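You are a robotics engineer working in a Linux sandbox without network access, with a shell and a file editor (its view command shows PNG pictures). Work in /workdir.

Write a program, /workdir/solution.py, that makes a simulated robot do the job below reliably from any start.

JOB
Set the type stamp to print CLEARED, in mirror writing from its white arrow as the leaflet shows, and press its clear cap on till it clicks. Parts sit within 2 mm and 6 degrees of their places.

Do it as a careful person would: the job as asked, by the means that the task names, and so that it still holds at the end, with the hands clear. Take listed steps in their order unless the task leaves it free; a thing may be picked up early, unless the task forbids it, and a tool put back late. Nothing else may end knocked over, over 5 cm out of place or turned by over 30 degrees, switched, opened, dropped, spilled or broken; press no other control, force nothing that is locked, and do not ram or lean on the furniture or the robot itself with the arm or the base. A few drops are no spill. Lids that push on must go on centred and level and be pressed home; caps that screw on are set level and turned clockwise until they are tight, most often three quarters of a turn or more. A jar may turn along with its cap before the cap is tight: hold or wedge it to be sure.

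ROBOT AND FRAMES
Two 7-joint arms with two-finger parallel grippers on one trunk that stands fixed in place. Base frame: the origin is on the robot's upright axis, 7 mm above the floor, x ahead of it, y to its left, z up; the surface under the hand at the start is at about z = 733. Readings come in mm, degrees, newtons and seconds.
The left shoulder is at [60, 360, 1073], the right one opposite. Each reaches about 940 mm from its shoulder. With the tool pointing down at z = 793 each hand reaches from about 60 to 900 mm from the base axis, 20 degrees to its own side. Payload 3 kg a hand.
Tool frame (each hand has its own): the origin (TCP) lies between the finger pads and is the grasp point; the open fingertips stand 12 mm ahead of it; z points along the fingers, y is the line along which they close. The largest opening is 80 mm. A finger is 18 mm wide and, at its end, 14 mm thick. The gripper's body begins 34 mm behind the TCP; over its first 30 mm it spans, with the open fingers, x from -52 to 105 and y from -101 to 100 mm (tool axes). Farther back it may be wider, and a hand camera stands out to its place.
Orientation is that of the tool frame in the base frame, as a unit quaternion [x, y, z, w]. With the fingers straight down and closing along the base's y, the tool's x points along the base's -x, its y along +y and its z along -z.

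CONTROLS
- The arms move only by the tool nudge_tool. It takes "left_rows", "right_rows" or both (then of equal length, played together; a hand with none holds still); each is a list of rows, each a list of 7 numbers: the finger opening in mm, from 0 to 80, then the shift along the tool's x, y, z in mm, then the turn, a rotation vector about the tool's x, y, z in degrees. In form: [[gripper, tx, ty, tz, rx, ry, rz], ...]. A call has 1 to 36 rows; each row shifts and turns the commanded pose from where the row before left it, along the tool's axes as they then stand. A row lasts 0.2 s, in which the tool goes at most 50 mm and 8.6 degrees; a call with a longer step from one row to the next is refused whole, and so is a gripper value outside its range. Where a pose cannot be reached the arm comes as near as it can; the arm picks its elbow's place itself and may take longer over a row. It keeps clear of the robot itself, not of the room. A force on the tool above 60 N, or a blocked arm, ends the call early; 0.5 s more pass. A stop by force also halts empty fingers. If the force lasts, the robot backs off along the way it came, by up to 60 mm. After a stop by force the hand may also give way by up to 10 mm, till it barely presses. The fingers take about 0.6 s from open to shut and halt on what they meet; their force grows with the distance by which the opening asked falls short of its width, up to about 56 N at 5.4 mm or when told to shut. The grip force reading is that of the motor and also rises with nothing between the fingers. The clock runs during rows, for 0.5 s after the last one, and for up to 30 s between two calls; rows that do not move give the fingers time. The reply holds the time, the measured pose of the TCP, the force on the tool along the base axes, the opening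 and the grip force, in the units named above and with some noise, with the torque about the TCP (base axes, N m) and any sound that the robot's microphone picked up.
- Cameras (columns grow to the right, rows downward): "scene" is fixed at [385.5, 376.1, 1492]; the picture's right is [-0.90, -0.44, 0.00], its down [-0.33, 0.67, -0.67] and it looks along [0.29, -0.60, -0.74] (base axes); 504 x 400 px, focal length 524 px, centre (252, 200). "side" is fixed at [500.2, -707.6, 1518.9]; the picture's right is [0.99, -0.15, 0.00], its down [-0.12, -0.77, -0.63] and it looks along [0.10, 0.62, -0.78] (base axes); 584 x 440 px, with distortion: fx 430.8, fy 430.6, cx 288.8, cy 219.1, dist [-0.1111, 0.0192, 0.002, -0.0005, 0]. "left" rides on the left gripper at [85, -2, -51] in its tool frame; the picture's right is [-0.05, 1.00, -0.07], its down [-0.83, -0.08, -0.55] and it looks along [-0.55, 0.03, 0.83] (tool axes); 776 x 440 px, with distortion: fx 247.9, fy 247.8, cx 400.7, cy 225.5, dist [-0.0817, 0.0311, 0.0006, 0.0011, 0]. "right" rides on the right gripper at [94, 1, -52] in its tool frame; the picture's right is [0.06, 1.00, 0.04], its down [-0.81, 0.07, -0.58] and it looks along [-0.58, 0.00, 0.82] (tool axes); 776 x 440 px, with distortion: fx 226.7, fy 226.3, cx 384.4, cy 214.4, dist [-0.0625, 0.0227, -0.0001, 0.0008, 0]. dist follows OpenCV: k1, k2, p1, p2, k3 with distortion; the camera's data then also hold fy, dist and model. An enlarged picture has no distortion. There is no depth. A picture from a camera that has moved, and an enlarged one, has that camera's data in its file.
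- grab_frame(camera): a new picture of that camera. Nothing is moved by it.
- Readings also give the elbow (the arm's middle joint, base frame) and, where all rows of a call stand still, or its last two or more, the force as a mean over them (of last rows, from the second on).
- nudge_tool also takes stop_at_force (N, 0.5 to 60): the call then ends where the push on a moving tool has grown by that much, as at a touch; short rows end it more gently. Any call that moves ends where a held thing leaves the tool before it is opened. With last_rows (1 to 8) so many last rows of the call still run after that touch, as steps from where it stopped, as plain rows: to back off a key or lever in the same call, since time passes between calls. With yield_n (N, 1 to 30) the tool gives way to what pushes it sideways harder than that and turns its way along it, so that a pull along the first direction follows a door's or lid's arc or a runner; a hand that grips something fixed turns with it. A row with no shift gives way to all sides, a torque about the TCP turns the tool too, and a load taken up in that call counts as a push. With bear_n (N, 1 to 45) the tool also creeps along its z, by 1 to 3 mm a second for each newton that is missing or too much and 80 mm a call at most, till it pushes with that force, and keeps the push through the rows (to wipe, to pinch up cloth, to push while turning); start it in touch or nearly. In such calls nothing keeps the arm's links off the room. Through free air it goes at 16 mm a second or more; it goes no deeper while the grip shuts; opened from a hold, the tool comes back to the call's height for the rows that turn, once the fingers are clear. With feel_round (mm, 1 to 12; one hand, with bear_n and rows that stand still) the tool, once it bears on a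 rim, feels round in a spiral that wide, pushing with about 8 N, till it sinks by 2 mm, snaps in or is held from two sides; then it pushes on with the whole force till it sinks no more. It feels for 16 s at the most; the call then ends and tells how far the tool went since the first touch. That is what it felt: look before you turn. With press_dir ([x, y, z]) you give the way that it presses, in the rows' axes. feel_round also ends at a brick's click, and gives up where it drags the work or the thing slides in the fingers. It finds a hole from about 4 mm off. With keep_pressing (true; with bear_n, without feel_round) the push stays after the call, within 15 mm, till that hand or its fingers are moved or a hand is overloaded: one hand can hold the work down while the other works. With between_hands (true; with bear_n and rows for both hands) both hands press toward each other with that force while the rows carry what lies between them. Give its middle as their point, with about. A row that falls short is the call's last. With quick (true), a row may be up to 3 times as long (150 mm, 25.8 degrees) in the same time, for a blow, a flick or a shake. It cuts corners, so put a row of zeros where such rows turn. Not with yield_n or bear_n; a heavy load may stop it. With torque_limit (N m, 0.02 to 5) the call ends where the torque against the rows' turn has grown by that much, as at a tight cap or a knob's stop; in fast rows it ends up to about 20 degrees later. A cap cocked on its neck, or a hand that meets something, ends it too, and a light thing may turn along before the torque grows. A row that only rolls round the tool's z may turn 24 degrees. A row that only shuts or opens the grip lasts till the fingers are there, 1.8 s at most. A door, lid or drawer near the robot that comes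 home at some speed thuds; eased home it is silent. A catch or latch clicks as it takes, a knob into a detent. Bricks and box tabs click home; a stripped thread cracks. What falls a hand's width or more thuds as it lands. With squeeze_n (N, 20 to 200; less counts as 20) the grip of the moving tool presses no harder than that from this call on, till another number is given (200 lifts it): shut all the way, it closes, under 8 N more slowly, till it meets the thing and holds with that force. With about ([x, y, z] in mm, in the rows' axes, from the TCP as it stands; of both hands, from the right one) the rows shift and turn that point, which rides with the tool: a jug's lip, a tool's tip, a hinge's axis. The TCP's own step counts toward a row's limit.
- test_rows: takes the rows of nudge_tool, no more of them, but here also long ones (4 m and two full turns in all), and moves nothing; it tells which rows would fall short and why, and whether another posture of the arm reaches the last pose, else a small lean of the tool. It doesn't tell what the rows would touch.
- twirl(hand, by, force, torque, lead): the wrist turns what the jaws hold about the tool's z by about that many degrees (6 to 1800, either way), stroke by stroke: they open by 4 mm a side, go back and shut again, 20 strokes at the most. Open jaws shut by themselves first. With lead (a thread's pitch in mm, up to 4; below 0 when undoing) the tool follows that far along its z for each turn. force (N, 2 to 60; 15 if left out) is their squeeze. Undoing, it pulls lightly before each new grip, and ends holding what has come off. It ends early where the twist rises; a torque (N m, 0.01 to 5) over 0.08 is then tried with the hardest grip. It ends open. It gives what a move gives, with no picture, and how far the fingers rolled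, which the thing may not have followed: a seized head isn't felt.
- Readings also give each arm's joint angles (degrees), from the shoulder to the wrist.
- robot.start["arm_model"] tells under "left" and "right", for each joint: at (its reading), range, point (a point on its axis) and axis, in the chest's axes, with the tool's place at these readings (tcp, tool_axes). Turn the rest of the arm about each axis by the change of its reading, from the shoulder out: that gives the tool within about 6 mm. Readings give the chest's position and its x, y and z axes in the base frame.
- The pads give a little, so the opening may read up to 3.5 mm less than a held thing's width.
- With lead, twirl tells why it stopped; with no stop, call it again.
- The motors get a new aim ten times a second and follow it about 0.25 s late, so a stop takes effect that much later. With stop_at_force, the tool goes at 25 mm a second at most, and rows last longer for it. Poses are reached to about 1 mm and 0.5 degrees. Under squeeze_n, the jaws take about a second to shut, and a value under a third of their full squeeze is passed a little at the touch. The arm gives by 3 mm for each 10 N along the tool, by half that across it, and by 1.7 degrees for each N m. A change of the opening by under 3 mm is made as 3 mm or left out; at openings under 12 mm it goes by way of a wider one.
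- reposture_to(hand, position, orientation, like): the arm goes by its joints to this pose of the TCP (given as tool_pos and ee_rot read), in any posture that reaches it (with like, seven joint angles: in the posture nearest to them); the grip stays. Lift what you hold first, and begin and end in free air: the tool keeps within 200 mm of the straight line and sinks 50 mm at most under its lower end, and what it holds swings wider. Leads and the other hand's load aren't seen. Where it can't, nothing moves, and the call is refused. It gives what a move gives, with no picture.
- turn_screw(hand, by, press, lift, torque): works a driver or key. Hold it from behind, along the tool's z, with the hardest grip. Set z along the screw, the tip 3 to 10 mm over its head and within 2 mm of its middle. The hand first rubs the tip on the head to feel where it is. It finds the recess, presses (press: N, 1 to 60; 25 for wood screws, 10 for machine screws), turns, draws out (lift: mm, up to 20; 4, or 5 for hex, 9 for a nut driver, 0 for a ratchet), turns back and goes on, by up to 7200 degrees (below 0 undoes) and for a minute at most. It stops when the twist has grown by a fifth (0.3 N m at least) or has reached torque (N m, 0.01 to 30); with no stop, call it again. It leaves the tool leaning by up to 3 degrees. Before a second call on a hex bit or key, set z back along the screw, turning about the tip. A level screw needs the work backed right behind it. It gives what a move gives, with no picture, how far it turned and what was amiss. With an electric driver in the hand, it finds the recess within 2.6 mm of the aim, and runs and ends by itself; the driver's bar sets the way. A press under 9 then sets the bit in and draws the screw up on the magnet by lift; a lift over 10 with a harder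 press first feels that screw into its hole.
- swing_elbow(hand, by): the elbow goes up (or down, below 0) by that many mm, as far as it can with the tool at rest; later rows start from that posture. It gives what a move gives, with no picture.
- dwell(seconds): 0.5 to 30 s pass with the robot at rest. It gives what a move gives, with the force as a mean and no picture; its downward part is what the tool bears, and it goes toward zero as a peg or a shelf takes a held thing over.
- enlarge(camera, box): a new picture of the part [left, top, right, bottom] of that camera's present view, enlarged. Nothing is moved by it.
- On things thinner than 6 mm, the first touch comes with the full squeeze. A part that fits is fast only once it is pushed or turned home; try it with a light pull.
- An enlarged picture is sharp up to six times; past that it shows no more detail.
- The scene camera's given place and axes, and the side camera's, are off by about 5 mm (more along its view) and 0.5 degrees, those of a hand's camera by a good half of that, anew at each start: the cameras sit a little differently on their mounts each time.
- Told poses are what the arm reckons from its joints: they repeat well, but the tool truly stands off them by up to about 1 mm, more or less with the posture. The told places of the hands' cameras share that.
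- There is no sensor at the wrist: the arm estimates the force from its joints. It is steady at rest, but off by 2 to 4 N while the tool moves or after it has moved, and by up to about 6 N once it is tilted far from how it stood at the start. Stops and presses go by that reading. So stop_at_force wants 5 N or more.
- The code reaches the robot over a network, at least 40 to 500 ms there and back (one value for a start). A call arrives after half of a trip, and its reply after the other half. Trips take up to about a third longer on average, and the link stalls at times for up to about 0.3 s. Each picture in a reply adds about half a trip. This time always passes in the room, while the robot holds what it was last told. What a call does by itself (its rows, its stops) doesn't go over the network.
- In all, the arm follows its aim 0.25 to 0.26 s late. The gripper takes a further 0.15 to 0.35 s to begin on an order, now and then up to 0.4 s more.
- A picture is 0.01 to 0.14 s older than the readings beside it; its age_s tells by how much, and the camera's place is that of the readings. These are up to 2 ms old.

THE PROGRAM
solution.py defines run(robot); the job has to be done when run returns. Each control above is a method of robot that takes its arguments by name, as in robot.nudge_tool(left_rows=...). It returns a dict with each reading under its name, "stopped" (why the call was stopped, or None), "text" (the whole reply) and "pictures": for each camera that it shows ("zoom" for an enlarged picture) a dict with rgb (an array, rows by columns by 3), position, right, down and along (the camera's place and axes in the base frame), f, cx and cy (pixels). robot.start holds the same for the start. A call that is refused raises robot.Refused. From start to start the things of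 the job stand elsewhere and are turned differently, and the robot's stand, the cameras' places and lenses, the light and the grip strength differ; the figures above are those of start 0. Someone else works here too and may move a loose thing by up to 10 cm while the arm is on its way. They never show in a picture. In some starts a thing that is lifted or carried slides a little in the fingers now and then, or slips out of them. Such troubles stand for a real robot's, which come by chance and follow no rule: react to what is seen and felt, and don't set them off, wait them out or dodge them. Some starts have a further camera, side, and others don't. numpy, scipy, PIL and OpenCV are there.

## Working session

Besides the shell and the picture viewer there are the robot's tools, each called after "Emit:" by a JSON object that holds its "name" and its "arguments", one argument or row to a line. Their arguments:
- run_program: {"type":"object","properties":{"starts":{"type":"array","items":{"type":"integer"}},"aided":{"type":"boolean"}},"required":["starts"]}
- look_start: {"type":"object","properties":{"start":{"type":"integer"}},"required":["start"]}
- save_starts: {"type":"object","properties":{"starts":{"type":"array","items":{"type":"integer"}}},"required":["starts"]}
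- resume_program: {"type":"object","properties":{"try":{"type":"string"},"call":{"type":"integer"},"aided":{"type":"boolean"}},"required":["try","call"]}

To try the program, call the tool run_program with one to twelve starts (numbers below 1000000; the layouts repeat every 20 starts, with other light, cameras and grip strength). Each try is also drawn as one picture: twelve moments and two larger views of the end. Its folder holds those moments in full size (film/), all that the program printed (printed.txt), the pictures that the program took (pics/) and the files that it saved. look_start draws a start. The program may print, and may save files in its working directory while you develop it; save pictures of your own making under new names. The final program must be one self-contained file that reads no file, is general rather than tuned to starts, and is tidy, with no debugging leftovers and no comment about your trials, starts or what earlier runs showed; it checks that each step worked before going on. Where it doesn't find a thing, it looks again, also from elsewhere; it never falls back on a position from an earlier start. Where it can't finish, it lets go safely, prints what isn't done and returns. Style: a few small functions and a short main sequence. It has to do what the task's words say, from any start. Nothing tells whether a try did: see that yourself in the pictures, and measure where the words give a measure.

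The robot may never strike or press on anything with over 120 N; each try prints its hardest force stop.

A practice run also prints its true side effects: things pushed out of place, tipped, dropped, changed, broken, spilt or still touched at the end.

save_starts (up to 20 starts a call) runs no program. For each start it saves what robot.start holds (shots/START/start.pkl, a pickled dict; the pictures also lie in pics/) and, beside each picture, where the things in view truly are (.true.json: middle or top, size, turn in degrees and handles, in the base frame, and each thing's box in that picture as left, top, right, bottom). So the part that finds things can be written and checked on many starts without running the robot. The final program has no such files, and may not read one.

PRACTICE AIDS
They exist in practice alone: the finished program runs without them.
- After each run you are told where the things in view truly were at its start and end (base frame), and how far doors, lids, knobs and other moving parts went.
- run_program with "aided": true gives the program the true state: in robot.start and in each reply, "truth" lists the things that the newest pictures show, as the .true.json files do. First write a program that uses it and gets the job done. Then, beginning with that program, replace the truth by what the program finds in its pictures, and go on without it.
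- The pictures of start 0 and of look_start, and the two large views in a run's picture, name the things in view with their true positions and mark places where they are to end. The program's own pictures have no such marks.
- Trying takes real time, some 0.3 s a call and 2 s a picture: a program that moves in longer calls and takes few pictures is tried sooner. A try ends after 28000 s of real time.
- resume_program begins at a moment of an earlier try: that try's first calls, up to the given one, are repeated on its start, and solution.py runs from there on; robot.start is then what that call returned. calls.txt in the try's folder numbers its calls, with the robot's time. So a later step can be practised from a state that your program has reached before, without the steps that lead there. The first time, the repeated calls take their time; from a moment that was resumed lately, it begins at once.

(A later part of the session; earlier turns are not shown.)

```bash
cd /workdir && cat build.sh && cat src/a_core.py src/b_fit.py src/c_holder.py
```

```text
#!/bin/bash
# build.sh [final]
cd /workdir
if [ "$1" = final ]; then cat src/*.py | grep -v '#DEV' > solution.py; else cat src/*.py dev.py > solution.py; fi
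python3 -m py_compile solution.py && wc -l solution.py
"""Sets the type stamp to CLEARED and presses its cap on.

Poses are 4 x 4 matrices in the base frame; lengths are in mm and angles in degrees.
A part's frame sits in the middle of its top face. Part sizes are nominal: they are
multiplied by the kit's scale, which is measured on the holder.
"""
from contextlib import suppress
from dataclasses import dataclass
from functools import cache
from itertools import product

import cv2
import numpy as np
from scipy import ndimage
from scipy.optimize import least_squares
from scipy.spatial.transform import Rotation

WORD = "CLEARED"
REACH, TOUCH, SQUEEZE = 697.0, 7.0, 40.0
UP = np.array([0.0, 0.0, 1.0])


class Setback(Exception):
    """A step did not work out; the scene has to be looked at afresh."""


@dataclass(eq=False)
class Part:
    name: str
    pose: np.ndarray
    size: np.ndarray


# ---------------------------------------------------------------- geometry

def shift(x=0.0, y=0.0, z=0.0):
    pose = np.eye(4)
    pose[:3, 3] = x, y, z
    return pose


def turn(x=0.0, y=0.0, z=0.0):
    pose = np.eye(4)
    pose[:3, :3] = cv2.Rodrigues(np.radians([x, y, z], dtype=float))[0]
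    return pose


DOWN = turn(x=180)
inv, norm = np.linalg.inv, np.linalg.norm


def nudged(pose, step):
    return pose @ shift(*step[:3]) @ turn(*step[3:6])


def place(pose):
    return pose[:3, 3]


def apply(pose, points):
    return np.asarray(points, float) @ pose[:3, :3].T + place(pose)


def distance(pose, other):
    return norm(place(pose)[:2] - place(other)[:2])


def rotvec(pose):
    return Rotation.from_matrix(pose[:3, :3]).as_rotvec(degrees=True)


def bearing(vector):
    return np.degrees(np.arctan2(vector[1], vector[0]))


def wrap(angle):
    return (angle + 180) % 360 - 180


def yaw_of(pose):
    """The turn about the vertical that is left when a pose's lean is taken out."""
    return bearing([pose[0, 0] + pose[1, 1], pose[1, 0] - pose[0, 1]])


def level(point, yaw):
    return shift(*point) @ turn(z=yaw)


def grid(length, width, step):
    x, y = (np.arange(-(n // 2), n // 2 + 1) * step for n in (int(length / step), int(width / step)))
    return np.stack([*np.meshgrid(x, y), np.zeros((len(y), len(x)))], -1)


# ---------------------------------------------------------------- cameras and arms

class View:
    """An undistorted picture, with its camera corrected by a calibration."""

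    def __init__(self, picture, tool, correction):
        self.rgb = picture["rgb"].astype(np.float32)
        self.f, self.centre = picture["f"], np.array([picture["cx"], picture["cy"]]) - 0.5
        self.told = np.eye(4)
        self.told[:3] = np.transpose([picture[k] for k in ("right", "down", "along", "position")])
        self.tool = tool
        self.correct(correction)

    def correct(self, correction):
        self.camera = nudged(self.told, correction)
        self.eye, self.inverse = place(self.camera), inv(self.camera)

    def project(self, points):
        local = apply(self.inverse, points)
        return self.centre + self.f * local[..., :2] / np.maximum(local[..., 2:], 1.0)

    def hit(self, pixel, height):
        ray = self.camera[:3, :3] @ np.append((pixel - self.centre) / self.f, 1)
        return self.eye + ray * (height - self.eye[2]) / min(ray[2], -1e-3)

    def shows(self, points):
        pixels = self.project(points)
        return ((pixels > 0) & (pixels < self.rgb.shape[1::-1])).all()

    def sample(self, image, points, outside=0.0):
        return read_pixels(image, self.project(points), outside)


def read_pixels(image, pixels, outside=0.0):
    flat = pixels.reshape(-1, pixels.shape[-2], 2).astype(np.float32)
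    values = cv2.remap(image, flat, None, cv2.INTER_LINEAR, borderValue=(outside,) * 3)
    return values.reshape(pixels.shape[:-1] + image.shape[2:])


def blur(image, sigma):
    return cv2.GaussianBlur(np.float32(image), (0, 0), sigma)


class Arm:
    def __init__(self, robot, name):
        self.robot, self.name, self.reading = robot, name, robot.start
        self.side = 1 if name == "left" else -1
        self.shoulder = np.add(robot.start["chest position"], robot.start["arm_model"][name]["point"][0])
        self.aim, self.jaws, self.clicked = self.tool, 80.0, False
        self.correction = np.zeros(6)
        self.lens = View(robot.start["pictures"][name], self.tool, self.correction)

    @property
    def tool(self):
        pose = shift(*self.reading[self.name + "_tool_pos"])
        pose[:3, :3] = Rotation.from_quat(self.reading[self.name + "_ee_rot"]).as_matrix()
        return pose

    @property
    def opening(self):
        return self.reading[self.name + "_opening"]

    @property
    def swivel(self):
        return abs(self.reading[self.name + "_joint angles"][2])

    def wrist(self, pose):
        """About the last joint's angle at a pose, and the yaw unwound to go with it."""
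        straight = 180 + bearing(place(pose) - self.shoulder)
        angle = wrap(self.side * (yaw_of(pose @ DOWN) - straight) + 45) - 45
        return angle, straight + self.side * angle

    def stretch(self, pose):
        """How far the wrist is from the shoulder at a pose."""
        x, y, z = apply(inv(pose), self.shoulder)
        return np.hypot(np.hypot(x, y) - 88, z + 207)

    def play(self, poses, **options):
        """Leads the tool through poses, one row each; tells whether it was stopped."""
        for first in range(0, len(poses), 36):
            rows = []
            for pose in poses[first:first + 36]:
                step = inv(self.aim) @ pose
                rows.append([float(v) for v in (self.jaws, *place(step), *rotvec(step))])
                self.aim = pose
            self.reading = self.robot.nudge_tool(**{self.name + "_rows": rows}, **options)
            self.clicked |= "snap" in str(self.reading.get("heard"))
            lag = inv(self.tool) @ self.aim
            if self.reading["stopped"] or norm(place(lag)) > 1.5 or norm(rotvec(lag)) > 1:
                self.aim = self.tool
            if self.reading["stopped"]:
                return True
        return False

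    def path(self, start, goal, stride):
        """Poses on a straight line, turning the way round that the wrist allows."""
        yaws = [self.wrist(pose)[1] for pose in (start, goal)]
        ends = np.array([[*place(pose), yaw, *rotvec(turn(z=-yaw) @ pose @ DOWN)]
                         for pose, yaw in zip((start, goal), yaws)])
        way = ends[1] - ends[0]
        count = int(max(norm(way[:3]) / stride, (abs(way[3]) + norm(way[4:])) / 8.4)) + 1
        return [level(q[:3], q[3]) @ turn(*q[4:]) @ DOWN for q in np.linspace(*ends, count + 1)[1:]]

    def go(self, *goals, stride=35.0, **options):
        poses = [self.aim]
        for goal in goals:
            poses += self.path(poses[-1], goal, stride)
        return self.play(poses[1:] + poses[-1:], **options)

    def sink(self, height, stride=1.2, force=TOUCH):
        """Goes straight down to a height; tells whether the tool met something first."""
        return self.go(shift(z=height - self.tool[2, 3]) @ self.aim, stride=stride, stop_at_force=force)

    def bear(self, force, wiggle=0.0):
        circles = [shift(wiggle * np.cos(angle), wiggle * np.sin(angle)) @ self.aim for angle in range(14)]
        self.play(circles + [self.aim], bear_n=force, press_dir=(-self.aim[2, :3]).tolist())

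    def rise(self, by):
        self.go(shift(z=by) @ self.aim, stride=10)

    def line_up(self, goal):
        """Sinks by up to 5 mm in small steps, until the tool, which sticks and slips, is right over a goal."""
        for gain in (0.8, 0.6, 0.6, 0.6, 0.6):
            miss, twist = apply(goal, 25 * UP) - apply(self.tool, 25 * UP), rotvec(inv(self.tool) @ goal)
            if norm(miss[:2]) < 0.33 and abs(twist).max() < 0.45:
                return
            pivot = self.aim @ shift(z=25) @ turn(*gain * twist) @ shift(z=-25)
            self.play([shift(*gain * miss[:2], -1) @ pivot])

    def set_jaws(self, opening, **options):
        self.jaws = opening
        self.play([self.aim], **options)

    def park(self):
        """Takes the hand out of the way, and brings the elbow back up if it has swung aside."""
        rest = level([380, 430 * self.side, 1020], 180) @ DOWN
        if norm(place(rest) - place(self.aim)) > 20:
            self.go(shift(z=max(0, 900 - self.aim[2, 3])) @ self.aim, rest, stride=45)
        if self.swivel > 12:
            with suppress(self.robot.Refused):
                self.reading = self.robot.reposture_to(
                    hand=self.name, position=place(rest).tolist(), orientation=[0, 1, 0, 0],
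                    like=[12 * self.side, -38, 0, 161, 0, 57, 12 * self.side])
                self.aim = self.tool

    def look(self, points, most=6.0):
        """A picture from the hand's camera, enlarged on the given points."""
        pixels = self.lens.project(apply(self.lens.tool @ inv(self.tool), points)).reshape(-1, 2)
        full = np.array(self.lens.rgb.shape[1::-1], float)
        low, high = np.clip(pixels.min(0), 0, full), np.clip(pixels.max(0), 0, full)
        size = full * max(1 / most, *((high - low) / full))
        corner = np.clip((low + high - size) / 2, 0, full - size)
        reply = self.robot.enlarge(camera=self.name, box=[float(v) for v in (*corner, *(corner + size))])
        return View(reply["pictures"]["zoom"], self.tool, self.correction)


def around(pose, length, width, depth=0.0):
    """The corners of a box that hangs from a pose."""
    return apply(pose, [[x * length / 2, y * width / 2, -z * depth]
                        for x in (-1, 1) for y in (-1, 1) for z in (0, 1)])


# ---------------------------------------------------------------- fitting shapes to pictures

def outline(corners, longest=8.0):
    """Short edges along a polygon's sides, keeping off its corners."""
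    edges = []
    for a, b in zip(corners, np.roll(corners, -1, 0)):
        length = norm(b - a)
        stops = a + np.outer(np.linspace(1.2, length - 1.2, int(length / longest) + 2), (b - a) / length)
        edges += zip(stops, stops[1:])
    return np.array(edges)


def rectangle(length, width, x=0.0, z=0.0):
    return np.array([[x + i * length / 2, j * width / 2, z] for i, j in ((-1, -1), (1, -1), (1, 1), (-1, 1))])


def unhidden(edges, eye, boxes):
    """Which edges can be seen past the boxes, each given as its top's pose and its size."""
    seen = np.ones(len(edges), bool)
    for top, size in boxes:
        inverse = inv(top @ shift(z=-size[2] / 2))
        start = apply(inverse, eye)
        ray = apply(inverse, edges) - start + 1e-9
        cuts = np.array([(sign * np.array(size) / 2 - start) / ray for sign in (-1, 1)])
        seen &= (cuts.min(0).max(-1) > np.minimum(cuts.max(0).min(-1), 1)).all(1)
    return seen


def seek_edges(view, image, edges, reach):
    """Seeks edges within `reach` mm of where they are expected.

    A one-channel image has to rise to an edge's right; in colour, any change counts.
    Gives a function for how far edges lie from what was found, and how many are in view.
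    """
    ends = view.project(edges)
    zoom = view.f / norm(edges.mean(1) - view.eye, axis=1)
    along = ends[:, 1] - ends[:, 0]
    across = along[:, ::-1] * [-1, 1] / (norm(along, axis=1)[:, None] + 1e-9)
    span = max(2.0, reach * np.median(zoom))
    steps = np.arange(-int(2 * span) - 3, int(2 * span) + 4) / 2
    spine = ends[:, :1] + np.linspace(0, 1, 15)[:, None] * along[:, None]
    strips = spine[:, :, None] + steps[:, None] * across[:, None, None]
    in_view = ((strips > 0) & (strips < np.array(image.shape[1::-1]) - 1)).all((1, 2, 3))
    slope = 2 * ndimage.gaussian_filter1d(read_pixels(image, strips).mean(1), 1.6, axis=1, order=1)
    slope = norm(slope, axis=-1) if image.ndim == 3 else slope
    peaks = slope * (slope >= ndimage.maximum_filter1d(slope, 3, axis=1))
    best = (peaks * np.exp(-0.7 * (steps / span) ** 2))[:, 3:-3].argmax(1) + 3
    before, peak, after = (slope[np.arange(len(best)), best + k] for k in (-1, 0, 1))
    offset = steps[best] + np.clip((before - after) / (before - 2 * peak + after - 1e-9), -1, 1) / 4
    spots = ends.mean(1) + across * offset[:, None]
    found = in_view & (peak > 0.8) & (peak >= np.maximum(before, after))

    def misses(moved):
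        return (((view.project(moved).mean(1) - spots) * across).sum(1) / zoom)[found]
    return misses, in_view.sum()


def fit(expect, slack, reaches, start=None):
    """Finds the numbers, each about `slack` from zero, at which the expected edges match.

    expect(numbers) lists (view, image, edges). Also gives the share of edges that match.
    """
    slack = np.array(slack, float)
    free = slack > 0
    numbers = np.zeros(len(slack)) if start is None else np.array(start, float)

    def misfit(scaled):
        numbers[free] = scaled * slack[free]
        return np.concatenate([misses(edges) for (misses, _), (_, _, edges) in zip(sought, expect(numbers))])

    def cost(scaled):
        miss = misfit(scaled) / tolerance
        return np.append(miss / (1 + miss ** 2) ** 0.375, scaled)

    for reach in reaches:
        sought = [seek_edges(*entry, reach) for entry in expect(numbers)]
        tolerance = max(0.12, reach / 5)
        left = misfit(least_squares(cost, numbers[free] / slack[free], method="lm", ftol=1e-4).x)
    return numbers, (abs(left) < 0.35).sum() / max(8, sum(count for _, count in sought))


def align(pose, sights, slack, reaches=(2.0, 1.0, 0.5)):
    """Refines a pose from (view, image, edges in the part's frame); gives it and the matching share."""
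    sights = [sight for sight in sights if len(sight[2])]
    if not sights:
        return pose, 0.0

    def expect(step):
        moved = nudged(pose, step)
        return [(view, image, apply(moved, edges)) for view, image, edges in sights]
    step, share = fit(expect, slack, reaches)
    return nudged(pose, step), share


# ---------------------------------------------------------------- the holder and the cameras' errors

HOLDER = np.array([152.0, 44.0, 29.0])
PAD = (9.0, 9.3, 9.8)
FRAME, SOCKET, PITCH, DEPTH, ARROW = (122.0, 24.05), (14.45, 18.4), 17.0, 9.0, 70.5


def golden(view):
    return view.rgb @ np.float32([0.3, 0.7, -0.7])


def ladder(filled=0):
    """The edges of the brass frame's top: its outside and its empty sockets."""
    sockets = [outline(rectangle(*SOCKET, (3 - k) * PITCH)) for k in range(filled, 7)]
    return np.concatenate([outline(rectangle(*FRAME)[::-1])] + sockets)


def spot_ladder(view, centre, span, yaws=range(0, 180, 3), scales=np.arange(0.88, 1.16, 0.04)):
    """The likeliest places of the empty frame round a point, as (score, pose, scale)."""
    def detail(image):
        return blur(image, 0.8) - blur(image, 4)

    x, y = np.moveaxis(grid(144, 34, 1.0)[..., :2], -1, 0)
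    patterns = [detail((abs(x) < FRAME[0] * k / 2) & (abs(y) < FRAME[1] * k / 2)
                       & ((np.cos(2 * np.pi * x / k / PITCH) < -0.85) | (abs(y) > SOCKET[1] * k / 2)))
                for k in scales]
    hits, image = [], golden(view)
    for yaw in yaws:
        points = apply(level(centre, yaw), grid(span + 144, span + 34, 1.0))
        plan = detail(view.sample(image, points))
        energy = np.sqrt(x.size * (cv2.blur(plan ** 2, x.shape[::-1]) + 9))[17:-17, 72:-72]
        for scale, pattern in zip(scales, patterns):
            scores = cv2.matchTemplate(plan, pattern / norm(pattern), cv2.TM_CCORR) / energy
            row, column = np.unravel_index(scores.argmax(), scores.shape)
            hits.append((scores.max(), level(points[row + 17, column + 72], yaw), scale))
    return sorted(hits, key=lambda hit: -hit[0])


def toward_arrow(views, pose, scale):
    """The holder's pose with its x axis pointing to the end that bears the white arrow."""
    def whiteness(end):
        patch = apply(end @ shift(ARROW * scale, 0, -DEPTH * scale), grid(2, 2, 1.0))
        return max(view.sample(view.rgb[..., 2], patch).mean() for view in views)
    return max(pose, pose @ turn(z=180), key=whiteness)


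def pad_edges(opening):
    """Where the dark pads end, on the side of the fingers that faces the camera."""
    outer = opening / 2 + PAD[1]
    sides = [[[PAD[0], outer, z - 4], [PAD[0], outer, z]] for z in (0, 4, 8)]
    tips = [[[PAD[0], outer - y, PAD[2]], [PAD[0], outer - y - 2, PAD[2]]] for y in (1, 3, 5)]
    edges = np.array(sides + tips)
    return np.concatenate([edges, edges[:, ::-1] * [1, -1, 1]])


def sight_ladder(view, guess, scale):
    """The pose at which the empty frame fits one close picture, and the share of edges that match."""
    tries = []
    for _, pose, size in spot_ladder(view, place(guess), 60, yaw_of(guess) + np.arange(-3, 4, 1.5),
                                     scale * np.arange(0.86, 1.15, 0.02))[:4]:
        pose[:3, 3] = view.eye + (place(pose) - view.eye) * scale / size
        tries.append(align(pose, [(view, golden(view), ladder() * scale)], [5, 5, 5, 0.5, 0.5, 3]))
    return max(tries, key=lambda found: found[1])


def calibrate(fingers, opening, views, guess, scale):
    """Solves for the camera's correction, the holder's pose and the kit's scale together."""
    def expect_pads(correction):
        for view in (fingers, *views):
            view.correct(correction)
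        return [(fingers, lightness, pads)]

    def misses(numbers):
        expect_pads(numbers[:6])
        edges = apply(level(numbers[6:9], numbers[9]), frame * numbers[10])
        return [miss(edges) for miss in sought] + [2 * pad_misses(pads), numbers[3:6]]

    frame, pads = ladder(), apply(fingers.tool, pad_edges(opening))
    lightness = 60 * np.log(fingers.rgb[..., 1] + 10)
    correction, share = fit(expect_pads, [5, 5, 8, 0.3, 0.3, 0.3], (13, 6, 3, 1.5, 0.5))
    pad_misses, _ = seek_edges(*expect_pads(correction)[0], 0.5)
    sighted = [(view, *sight_ladder(view, guess, scale)) for view in views]
    sought = [seek_edges(view, golden(view), apply(pose, frame * scale), 0.5)[0]
              for view, pose, matching in sighted if matching > 0.7]
    while share > 0.8 and len(sought) >= 3:
        numbers = [*correction, *place(guess), yaw_of(guess), scale]
        for loss in ("linear", "soft_l1"):
            numbers = least_squares(lambda n: np.concatenate(misses(n)), numbers, loss=loss, f_scale=0.3).x
        *errors, pad_error, _ = [np.percentile(abs(miss), 80) for miss in misses(numbers)]
        if max(errors) < 0.8 and pad_error < 1.2:
            return numbers[:6], toward_arrow(views, level(numbers[6:9], numbers[9]), numbers[10]), numbers[10]
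        del sought[np.argmax(errors)]
    raise Setback("the pictures of the fingers and the holder do not agree")
```

```bash
cd /workdir && cat src/d_letters.py src/e_cap.py src/f_bench.py
```

```text
# ---------------------------------------------------------------- the letter blocks

BLOCK = np.array([14.0, 18.0, 24.0])
RELIEF, WOOD_TOP, STROKE = 1.2, 2.4, 0.93


def arc(x, y, rx, ry, first=90, last=270):
    angles = np.radians(np.linspace(first, last, 16))
    return list(zip(x + rx * np.cos(angles), y + ry * np.sin(angles)))


MIRRORED = {
    "C": [arc(-0.64, 0, 4.09, 5.5, -133, 133)],
    "L": [[(3.2, 5.5), (3.2, -5.5), (-3.2, -5.5)]],
    "E": [[(-3.1, 5.5), (3.1, 5.5), (3.1, -5.5), (-3.1, -5.5)], [(3.1, 0), (-2.05, 0)]],
    "A": [[(-3.9, -5.5), (0, 5.5), (3.9, -5.5)], [(-2.6, -2), (2.6, -2)]],
    "R": [[(3.2, -5.5), (3.2, 5.5), *arc(0, 2.63, 3.0, 2.87), (3.2, -0.25)], [(0.2, -0.25), (-3.2, -5.5)]],
    "D": [[(3.35, -5.5), (3.35, 5.5), *arc(2.3, 0, 5.7, 5.5), (3.35, -5.5)]],
    "P": [[(3.2, -5.5), (3.2, 5.5), *arc(0, 2.45, 3.2, 3.05), (3.2, -0.6)]],
    "B": [[(3.2, 0.35), *arc(0, -2.58, 3.2, 2.92), (3.2, -5.5), (3.2, 5.5), *arc(0.2, 2.93, 2.8, 2.57)]],
}


@cache
def glyph(letter):
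    """A letter's face drawn at 20 pixels a mm, its centroid, and edges with the ink on their right."""
    ink = np.zeros((481, 481), np.uint8)
    strokes = [np.int32(np.round(np.array(stroke) * 20 + 240)) for stroke in MIRRORED[letter]]
    cv2.polylines(ink, strokes, False, 1, round(40 * STROKE))
    rims = [(rim[::24, 0] - 240) / 20 for rim in cv2.findContours(ink, cv2.RETR_LIST, cv2.CHAIN_APPROX_NONE)[0]]
    edges = np.concatenate([np.stack([rim[:-1], rim[1:]], 1) for rim in rims])
    centroid = (np.argwhere(ink).mean(0)[::-1] - 240) / 20
    straight = norm(edges[:, 1] - edges[:, 0], axis=1) > 1.1
    return blur(ink, 8), np.append(centroid, 0), np.pad(edges[straight], ((0, 0), (0, 0), (0, 1)))


@cache
def templates():
    """Every letter at every turn, round its centroid."""
    names = [(letter, yaw) for letter in MIRRORED for yaw in range(0, 360, 4)]
    faces = [read_pixels(glyph(letter)[0], apply(level(glyph(letter)[1], -yaw), PATCH)[..., :2] * 20 + 240)
             for letter, yaw in names]
    return names, np.array([standardised(face) for face in faces])


PATCH = grid(20, 20, 0.5)


def standardised(values):
    values = values.ravel() - values.mean()
    return values / (norm(values) + 1e-9)


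def redness(view):
    return 100 * np.log((view.rgb[..., 0] + 6) / (view.rgb[..., 1] + 6))


def red_blobs(view):
    """Patches of red ink, cut out at several strengths, as their middle and their pixels' label."""
    red = blur(redness(view), 0.7)
    for strength in (14, 22, 32, 44, 58, 75):
        count, labels, stats, middles = cv2.connectedComponentsWithStats(np.uint8(red > strength))
        for k in range(1, count):
            if stats[k, cv2.CC_STAT_AREA] > 30:
                yield middles[k], stats[k, 2:4].max(), labels, k


def read_face(view, ink, plane, scale):
    """Reads ink whose centroid lies at a plane's origin; gives (score, letter, the block's pose)."""
    names, faces = templates()
    patch = apply(plane, PATCH * scale)
    inked = view.sample(ink, patch)
    scores = faces @ standardised(blur(inked, 0.7))
    letter, yaw = names[scores.argmax()]
    blue, beside = view.sample(view.rgb, patch)[..., 2], (inked < 0.1) * blur(inked, 2)
    on_plate = (blue * beside).sum() * inked.sum() > 1.3 * (blue * inked).sum() * beside.sum()
    return scores.max() * on_plate, letter, plane @ turn(z=yaw) @ shift(*(UP * RELIEF / 2 - glyph(letter)[1]) * scale)


def read_letters(views, height, scale):
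    """The upright blocks in some pictures, taken to have their tops at a height."""
    readings, blocks = [], []
    for view in views:
        for middle, extent, labels, label in red_blobs(view):
            plane = shift(*view.hit(middle, height - RELIEF / 2))
            if 6 < extent * apply(view.inverse, place(plane))[2] / view.f < 26 and view.shows(around(plane, 17, 17)):
                readings.append(read_face(view, np.float32(labels == label), plane, scale))
    for score, letter, pose in sorted(readings, key=lambda reading: -reading[0]):
        if score > 0.85 and all(distance(pose, other.pose) > 11 for other in blocks):
            blocks.append(Part(letter, pose, BLOCK * scale))
    return blocks


def letter_edges(letter, eye):
    """The outline of a raised letter as it shows from a place in its own frame."""
    edges = glyph(letter)[2].copy()
    facing = np.cross(edges[:, 1] - edges[:, 0], eye - edges[:, 0])[:, 2] > 0
    edges[facing, :, 2] = -RELIEF
    return edges


def side_edges(size, top, eye):
    """The borders of those sides of a box that face the eye."""
    rim, edges = rectangle(*size[:2]), np.zeros((0, 2, 3))
    for a, b in zip(rim, np.roll(rim, -1, 0)):
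        if np.cross(b - a, eye - a)[2] < -0.2 * norm(b - a) * norm(eye - a):
            side = np.array([a - UP * top, b - UP * top, b - UP * size[2], a - UP * size[2]])
            edges = np.concatenate([edges, outline(side, 3.0)])
    return edges[edges[:, :, 2].max(1) < -top - 0.1]


def block_sights(view, letter, pose, scale, hiding=()):
    eye = apply(inv(pose), view.eye) / scale
    sights = (redness(view), letter_edges(letter, eye)), (view.rgb, side_edges(BLOCK, WOOD_TOP, eye))
    return [(view, image, scale * edges[unhidden(apply(pose, edges * scale), view.eye, hiding)])
            for image, edges in sights]


# ---------------------------------------------------------------- the leaflet and the cap

LEAFLET_WIDTH, LEAFLET_LEAN = 420, 0.5
CAP = np.array([126.8, 28.8, 28.4])


def spot_leaflet(view, near):
    """The middle of the leaflet's foot, a long pale edge beyond a point of the table; x points behind it."""
    paleness, hits = np.log((view.rgb[..., 2] + 6) / (view.rgb[..., 0] + 6)), []
    for yaw in np.arange(-35, 35, 0.7):
        points = apply(level(near, yaw) @ shift(130), grid(260, 1200, 2.0))
        plan = cv2.blur(view.sample(paleness, points, outside=9.0), (3, 5))
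        rising = (plan[:, 5:] - plan[:, :-5] > 0.03) & (plan[:, 5:] < 0.5)
        cover = cv2.blur(np.float32(rising), (3, LEAFLET_WIDTH // 2), borderType=cv2.BORDER_CONSTANT)
        scores = cover - 0.002 * np.arange(cover.shape[1])
        row, column = np.unravel_index(scores.argmax(), scores.shape)
        hits.append((scores.max(), cover[row, column], level(points[row, column + 2], yaw)))
    _, cover, foot = max(hits, key=lambda hit: hit[0])
    if cover < 0.7:
        raise Setback("the leaflet was not found")
    return foot


def tint(view):
    return -4 * redness(view)


def spot_cap(view, centre, span, scale, leaflet):
    """The likeliest place of the cap's smooth, tinted top round a point, as (score, pose)."""
    x, y = np.round(CAP[:2] * scale / 3).astype(int)
    hits, image = [], blur(tint(view), 0.7)
    for yaw in range(0, 180, 2):
        points = apply(level(centre, yaw), grid(span + 140, span + 40, 1.5))
        plan = blur(view.sample(image, points, outside=np.nan), 0.8)
        slopes = np.clip(np.nan_to_num(np.gradient(plan)) / 4, -1, 1)
        sides = [np.roll(cv2.dilate(cv2.blur(sign * slopes[axis], strip), np.ones((3, 3))), sign * offset, axis)
                 for axis, offset, strip in ((0, y, (2 * x, 1)), (1, x, (1, 2 * y))) for sign in (1, -1)]
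        rough = cv2.blur(abs(slopes).max(0), (2 * x - 8, 2 * y - 8))
        scores = ((np.min(sides, 0) + sides[0] + sides[1]) / 3 - rough / 2) * (apply(inv(leaflet), points)[..., 0] < -25)
        hits.append((scores.max(), level(points[np.unravel_index(scores.argmax(), scores.shape)], yaw)))
    return max(hits, key=lambda hit: hit[0])


def cap_sights(view, pose, scale, hiding=()):
    """The outline of the cap's top, and the foot of an end that faces the camera."""
    eye = apply(inv(pose), view.eye) / scale
    foot = outline(rectangle(*CAP[:2], z=-CAP[2])[::-1], 3.0)
    facing = (foot[:, :, 0] * np.sign(eye[0]) > CAP[0] / 2 - 0.1).all(1) & (abs(eye[0]) > CAP[0] / 2 + 10)
    edges = np.concatenate([outline(rectangle(*CAP[:2])[::-1], 6.0), foot[facing]]) * scale
    return [(view, tint(view), edges[unhidden(apply(pose, edges), view.eye, hiding)])]


# ---------------------------------------------------------------- keeping track of the work

TRAY_FLOOR, CRUISE = 4.0, 88.0
HAND = np.array([[x, side * y, -34] for x, y in ((-52, 30), (-26, 102), (26, 102), (110, 20)) for side in (-1, 1)])


class Bench:
    """The arms and all that has been seen. Seats 0 to 6 are the sockets, seat 7 is the cap's."""

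    def __init__(self, robot):
        self.arms = [Arm(robot, "right"), Arm(robot, "left")]
        self.arm = self.arms[1]
        self.holder = self.leaflet = self.load = self.grip = None
        self.scale, self.filled, self.loose, self.haunts = 1.0, 0, [], []

    @property
    def table(self):
        return self.holder[2, 3] - HOLDER[2] * self.scale

    def seat(self, k):
        x, height = ((3 - k) * PITCH, BLOCK[2]) if k < len(WORD) else (0, CAP[2])
        return shift(x * self.scale, 0, (height - DEPTH) * self.scale)

    def beside_holder(self, behind, left):
        return level([*place(self.holder)[:2], self.table], yaw_of(self.leaflet)) @ shift(behind, left)

    def intrusion(self, tool):
        """How far the hand and its load reach into the room that the leaflet needs."""
        points = np.concatenate([HAND, around(self.grip, *self.load.size)]) if self.load else HAND
        x, y, z = apply(inv(self.leaflet) @ tool, points).T
        return max(0, np.minimum(x - LEAFLET_LEAN * z + 8, 3 * (LEAFLET_WIDTH / 2 + 35 - abs(y))).max())

    def allows(self, arm, tool, leeway=0):
        return max(arm.stretch(tool) - REACH, abs(arm.wrist(tool)[0] + 45) - 155, self.intrusion(tool)) <= leeway

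    def use(self, arm):
        if arm is not self.arm:
            self.arm.park()
        self.arm = arm

    def travel(self, arm, goal):
        """Takes a hand to a pose in free air, over the parts and round the leaflet."""
        self.use(arm)
        start = shift(z=max(0, self.table + CRUISE - arm.aim[2, 3])) @ arm.aim
        way = [shift(*-self.leaflet[:3, 0] * self.intrusion(pose)) @ pose
               for pose in arm.path(start, goal, 25 if self.load else 40)]
        if arm.go(*arm.path(arm.aim, start, 12 if self.load else 30), start, *way, stride=48):
            raise Setback("the hand was stopped on its way")

    def travel_askew(self, arm, goal):
        """Travels to a pose, but ends turned well away: a second picture tells distance from height."""
        angle = arm.wrist(goal)[0]
        poses = [goal @ turn(z=-arm.side * by) for by in (80, -80, 50, -50, 25, -25) if abs(angle + by + 45) < 135]
        self.travel(arm, next((pose for pose in poses if self.allows(arm, pose)), goal))

    def hover(self, target, height, yaw=180, ahead=60, tilt=0, arm=None):
        """Brings a camera over a pose, or as near as it can safely get; gives the arm."""
        def remoteness(arm):
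            return norm(place(target) - arm.shoulder) - 100 * (arm is self.arm)
        arm = arm or (self.arm if self.load else min(self.arms, key=remoteness))
        tool = level([*place(target)[:2], self.table + height], yaw) @ shift(-ahead) @ DOWN @ turn(y=tilt)
        while arm.stretch(tool) > REACH - 30 or self.intrusion(shift(15) @ tool):
            tool[:2, 3] += (arm.shoulder - place(tool))[:2] / 150
        self.travel(arm, tool)
        return arm

    def obstacles(self, view):
        """The hand and its load, as boxes that hide things from its camera."""
        upright, half = view.tool @ DOWN, self.arm.opening / 2
        boxes = [(upright @ shift(z=70), (70, 200, 40))]
        for side in (-1, 1):
            boxes += [(upright @ shift(0, side * (half + 7), 34), (19, 17, 46)),
                      (upright @ shift(0, side * (half + 20), 34), (22, 30, 28))]
        if self.load and self.load.name != "cap":
            boxes.append((view.tool @ self.grip, self.load.size + 1))
        return boxes


def take_bearings(bench, arm):
    """Finds the holder and the leaflet, and calibrates one hand's camera on the holder."""
    bench.use(arm)
    arm.jaws = 80.0
    for x, y in ((600, 120), (620, 0), (520, 250), (480, 0)):
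        arm.go(level([x, y * arm.side, 1060], 180) @ DOWN)
        overview = arm.look(around(shift(x + 100, 0, 750), 500, 800))
        score, guess, scale = spot_ladder(overview, [x + 60, 0, 768], 560)[0]
        if score > 0.55:
            break
    else:
        raise Setback("the holder was not found")
    if bench.holder is None or distance(bench.holder, guess) > 15:
        bench.holder, bench.scale = guess, scale
    bench.leaflet = spot_leaflet(overview, [*place(guess)[:2], bench.table])
    bench.hover(bench.beside_holder(-230, 0), CRUISE, ahead=0, arm=arm)
    fingers, views = arm.look(around(arm.tool, 50, 150)), []
    for stance in ((140, 180, 60, 0), (110, 130, 20, 0), (130, 180, 90, 20), (110, 230, 20, 0), (120, 180, 20, -15)):
        views.append(bench.hover(bench.holder, *stance, arm=arm).look(around(bench.holder, 180, 70)))
    arm.correction, bench.holder, bench.scale = calibrate(fingers, arm.opening, views, bench.holder, bench.scale)
    overview.correct(arm.correction)
    bench.leaflet = spot_leaflet(overview, [*place(guess)[:2], bench.table])


def holder_sights(bench, view, pose):
    """What a picture shows of the frame and of the letters already in it."""
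    scale, hiding = bench.scale, bench.obstacles(view)
    blocks = [(pose @ bench.seat(k), BLOCK * scale + 1) for k in range(bench.filled)]
    letters = [apply(bench.seat(k), block_sights(view, WORD[k], top, scale, hiding)[0][2][::3])
               for k, (top, _) in enumerate(blocks)]
    frame = ladder(bench.filled) * scale
    return [(view, golden(view), frame[unhidden(apply(pose, frame), view.eye, hiding + blocks)]),
            (view, redness(view), np.concatenate(letters + [frame[:0]]))]


def match_holder(bench, views, pose):
    sights = [sight for view in views for sight in holder_sights(bench, view, pose)]
    return align(pose, sights, [3, 3, len(views) - 1, 0, 0, 2], (3, 1.5, 0.7))


def track_holder(bench, earlier=None):
    """Measures the holder from where the hand is; gives the picture if it is still about there."""
    view = bench.arm.look(around(bench.holder, 140, 50))
    pose, share = match_holder(bench, [view], bench.holder)
    log('   holder', '%.2f' % share, place(inv(bench.holder) @ pose), '%.2f' % yaw_of(inv(bench.holder) @ pose))  #DEV
    if share < 0.5:
        return None
    bench.holder = match_holder(bench, [earlier, view], pose)[0] if earlier else pose
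    if earlier: log('   holder2', place(inv(pose) @ bench.holder), '%.2f' % yaw_of(inv(pose) @ bench.holder))  #DEV
    return view


def find_holder(bench):
    """Looks for the holder afresh: by its letters, or while it is empty by its frame."""
    for yaw, height in ((180, 200), (140, 170), (220, 170), (180, 280)):
        view = bench.hover(bench.holder, height, yaw, -20).look(around(bench.beside_holder(0, 0), 330, 330))
        if bench.filled:
            blocks = read_letters([view], (bench.holder @ bench.seat(0))[2, 3], bench.scale)
            guesses = [block.pose @ turn(z=yaw) @ inv(bench.seat(k)) for block in blocks
                       for k in range(bench.filled) if WORD[k] == block.name for yaw in (-3, 0, 3)]
        else:
            _, pose, _ = spot_ladder(view, place(bench.holder), 260, range(0, 180, 2), [bench.scale])[0]
            guesses = [toward_arrow([view], pose, bench.scale)]
        pose, share = max((match_holder(bench, [view], pose) for pose in guesses + [bench.holder]), key=lambda m: m[1])
        log('   refind', '%.2f' % share, place(pose), yaw_of(pose))  #DEV
        if share > 0.55:
            bench.holder = pose
            return
    raise Setback("the holder was not found")


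def search(bench, name):
    """Looks for a loose part where parts were seen before, and then all round the holder."""
    side = -1 if name == "cap" else 1
    round_holder = [bench.beside_holder(behind, side * left) for behind in (0, -170) for left in (190, 0, 380, -190)]
    for spot in bench.haunts + round_holder:
        spot = level([*place(spot)[:2], bench.table + TRAY_FLOOR], 0)
        arm = bench.hover(spot, 200, ahead=0)
        found = find_cap(bench, arm, spot) if name == "cap" else find_blocks(bench, arm, spot)
        log('   search', name, place(spot), ''.join(part.name for part in found))  #DEV
        bench.loose = found + [part for part in bench.loose if distance(part.pose, spot) > 140
                               and all(distance(part.pose, other.pose) > 12 for other in found)]
        if any(part.name == name for part in found):
            return
    raise Setback("it was not found")


def loose_blocks(bench, views, height):
    return [block for block in read_letters(views, height, bench.scale)
            if (inv(bench.leaflet) @ block.pose)[0, 3] < -10
            and (abs(place(inv(bench.holder) @ block.pose)[:2]) > HOLDER[:2] / 2 + 5).any()]


def find_blocks(bench, arm, spot):
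    tops = spot @ shift(z=BLOCK[2] * bench.scale)
    views = [arm.look(around(tops @ shift(x, y), 175, 175)) for x, y in product((-70, 70), repeat=2)]
    return loose_blocks(bench, views, tops[2, 3])


def find_cap(bench, arm, spot):
    top = spot @ shift(z=CAP[2] * bench.scale)
    score, pose = spot_cap(arm.look(around(top, 300, 360)), place(top), 300, bench.scale, bench.leaflet)
    views = [bench.hover(pose, 130, yaw, 40).look(around(pose, 180, 90)) for yaw in (145, 215) if score > 0.45]
    sights = [sight for view in views for sight in cap_sights(view, pose, bench.scale)]
    pose, share = align(pose, sights, [4, 4, 2, 0.5, 2, 3], (5, 3, 1.5, 0.7))
    log('   cap', '%.2f %.2f' % (score, share), place(pose), rotvec(pose))  #DEV
    return [Part("cap", pose, CAP * bench.scale)] if share > 0.6 else []
```

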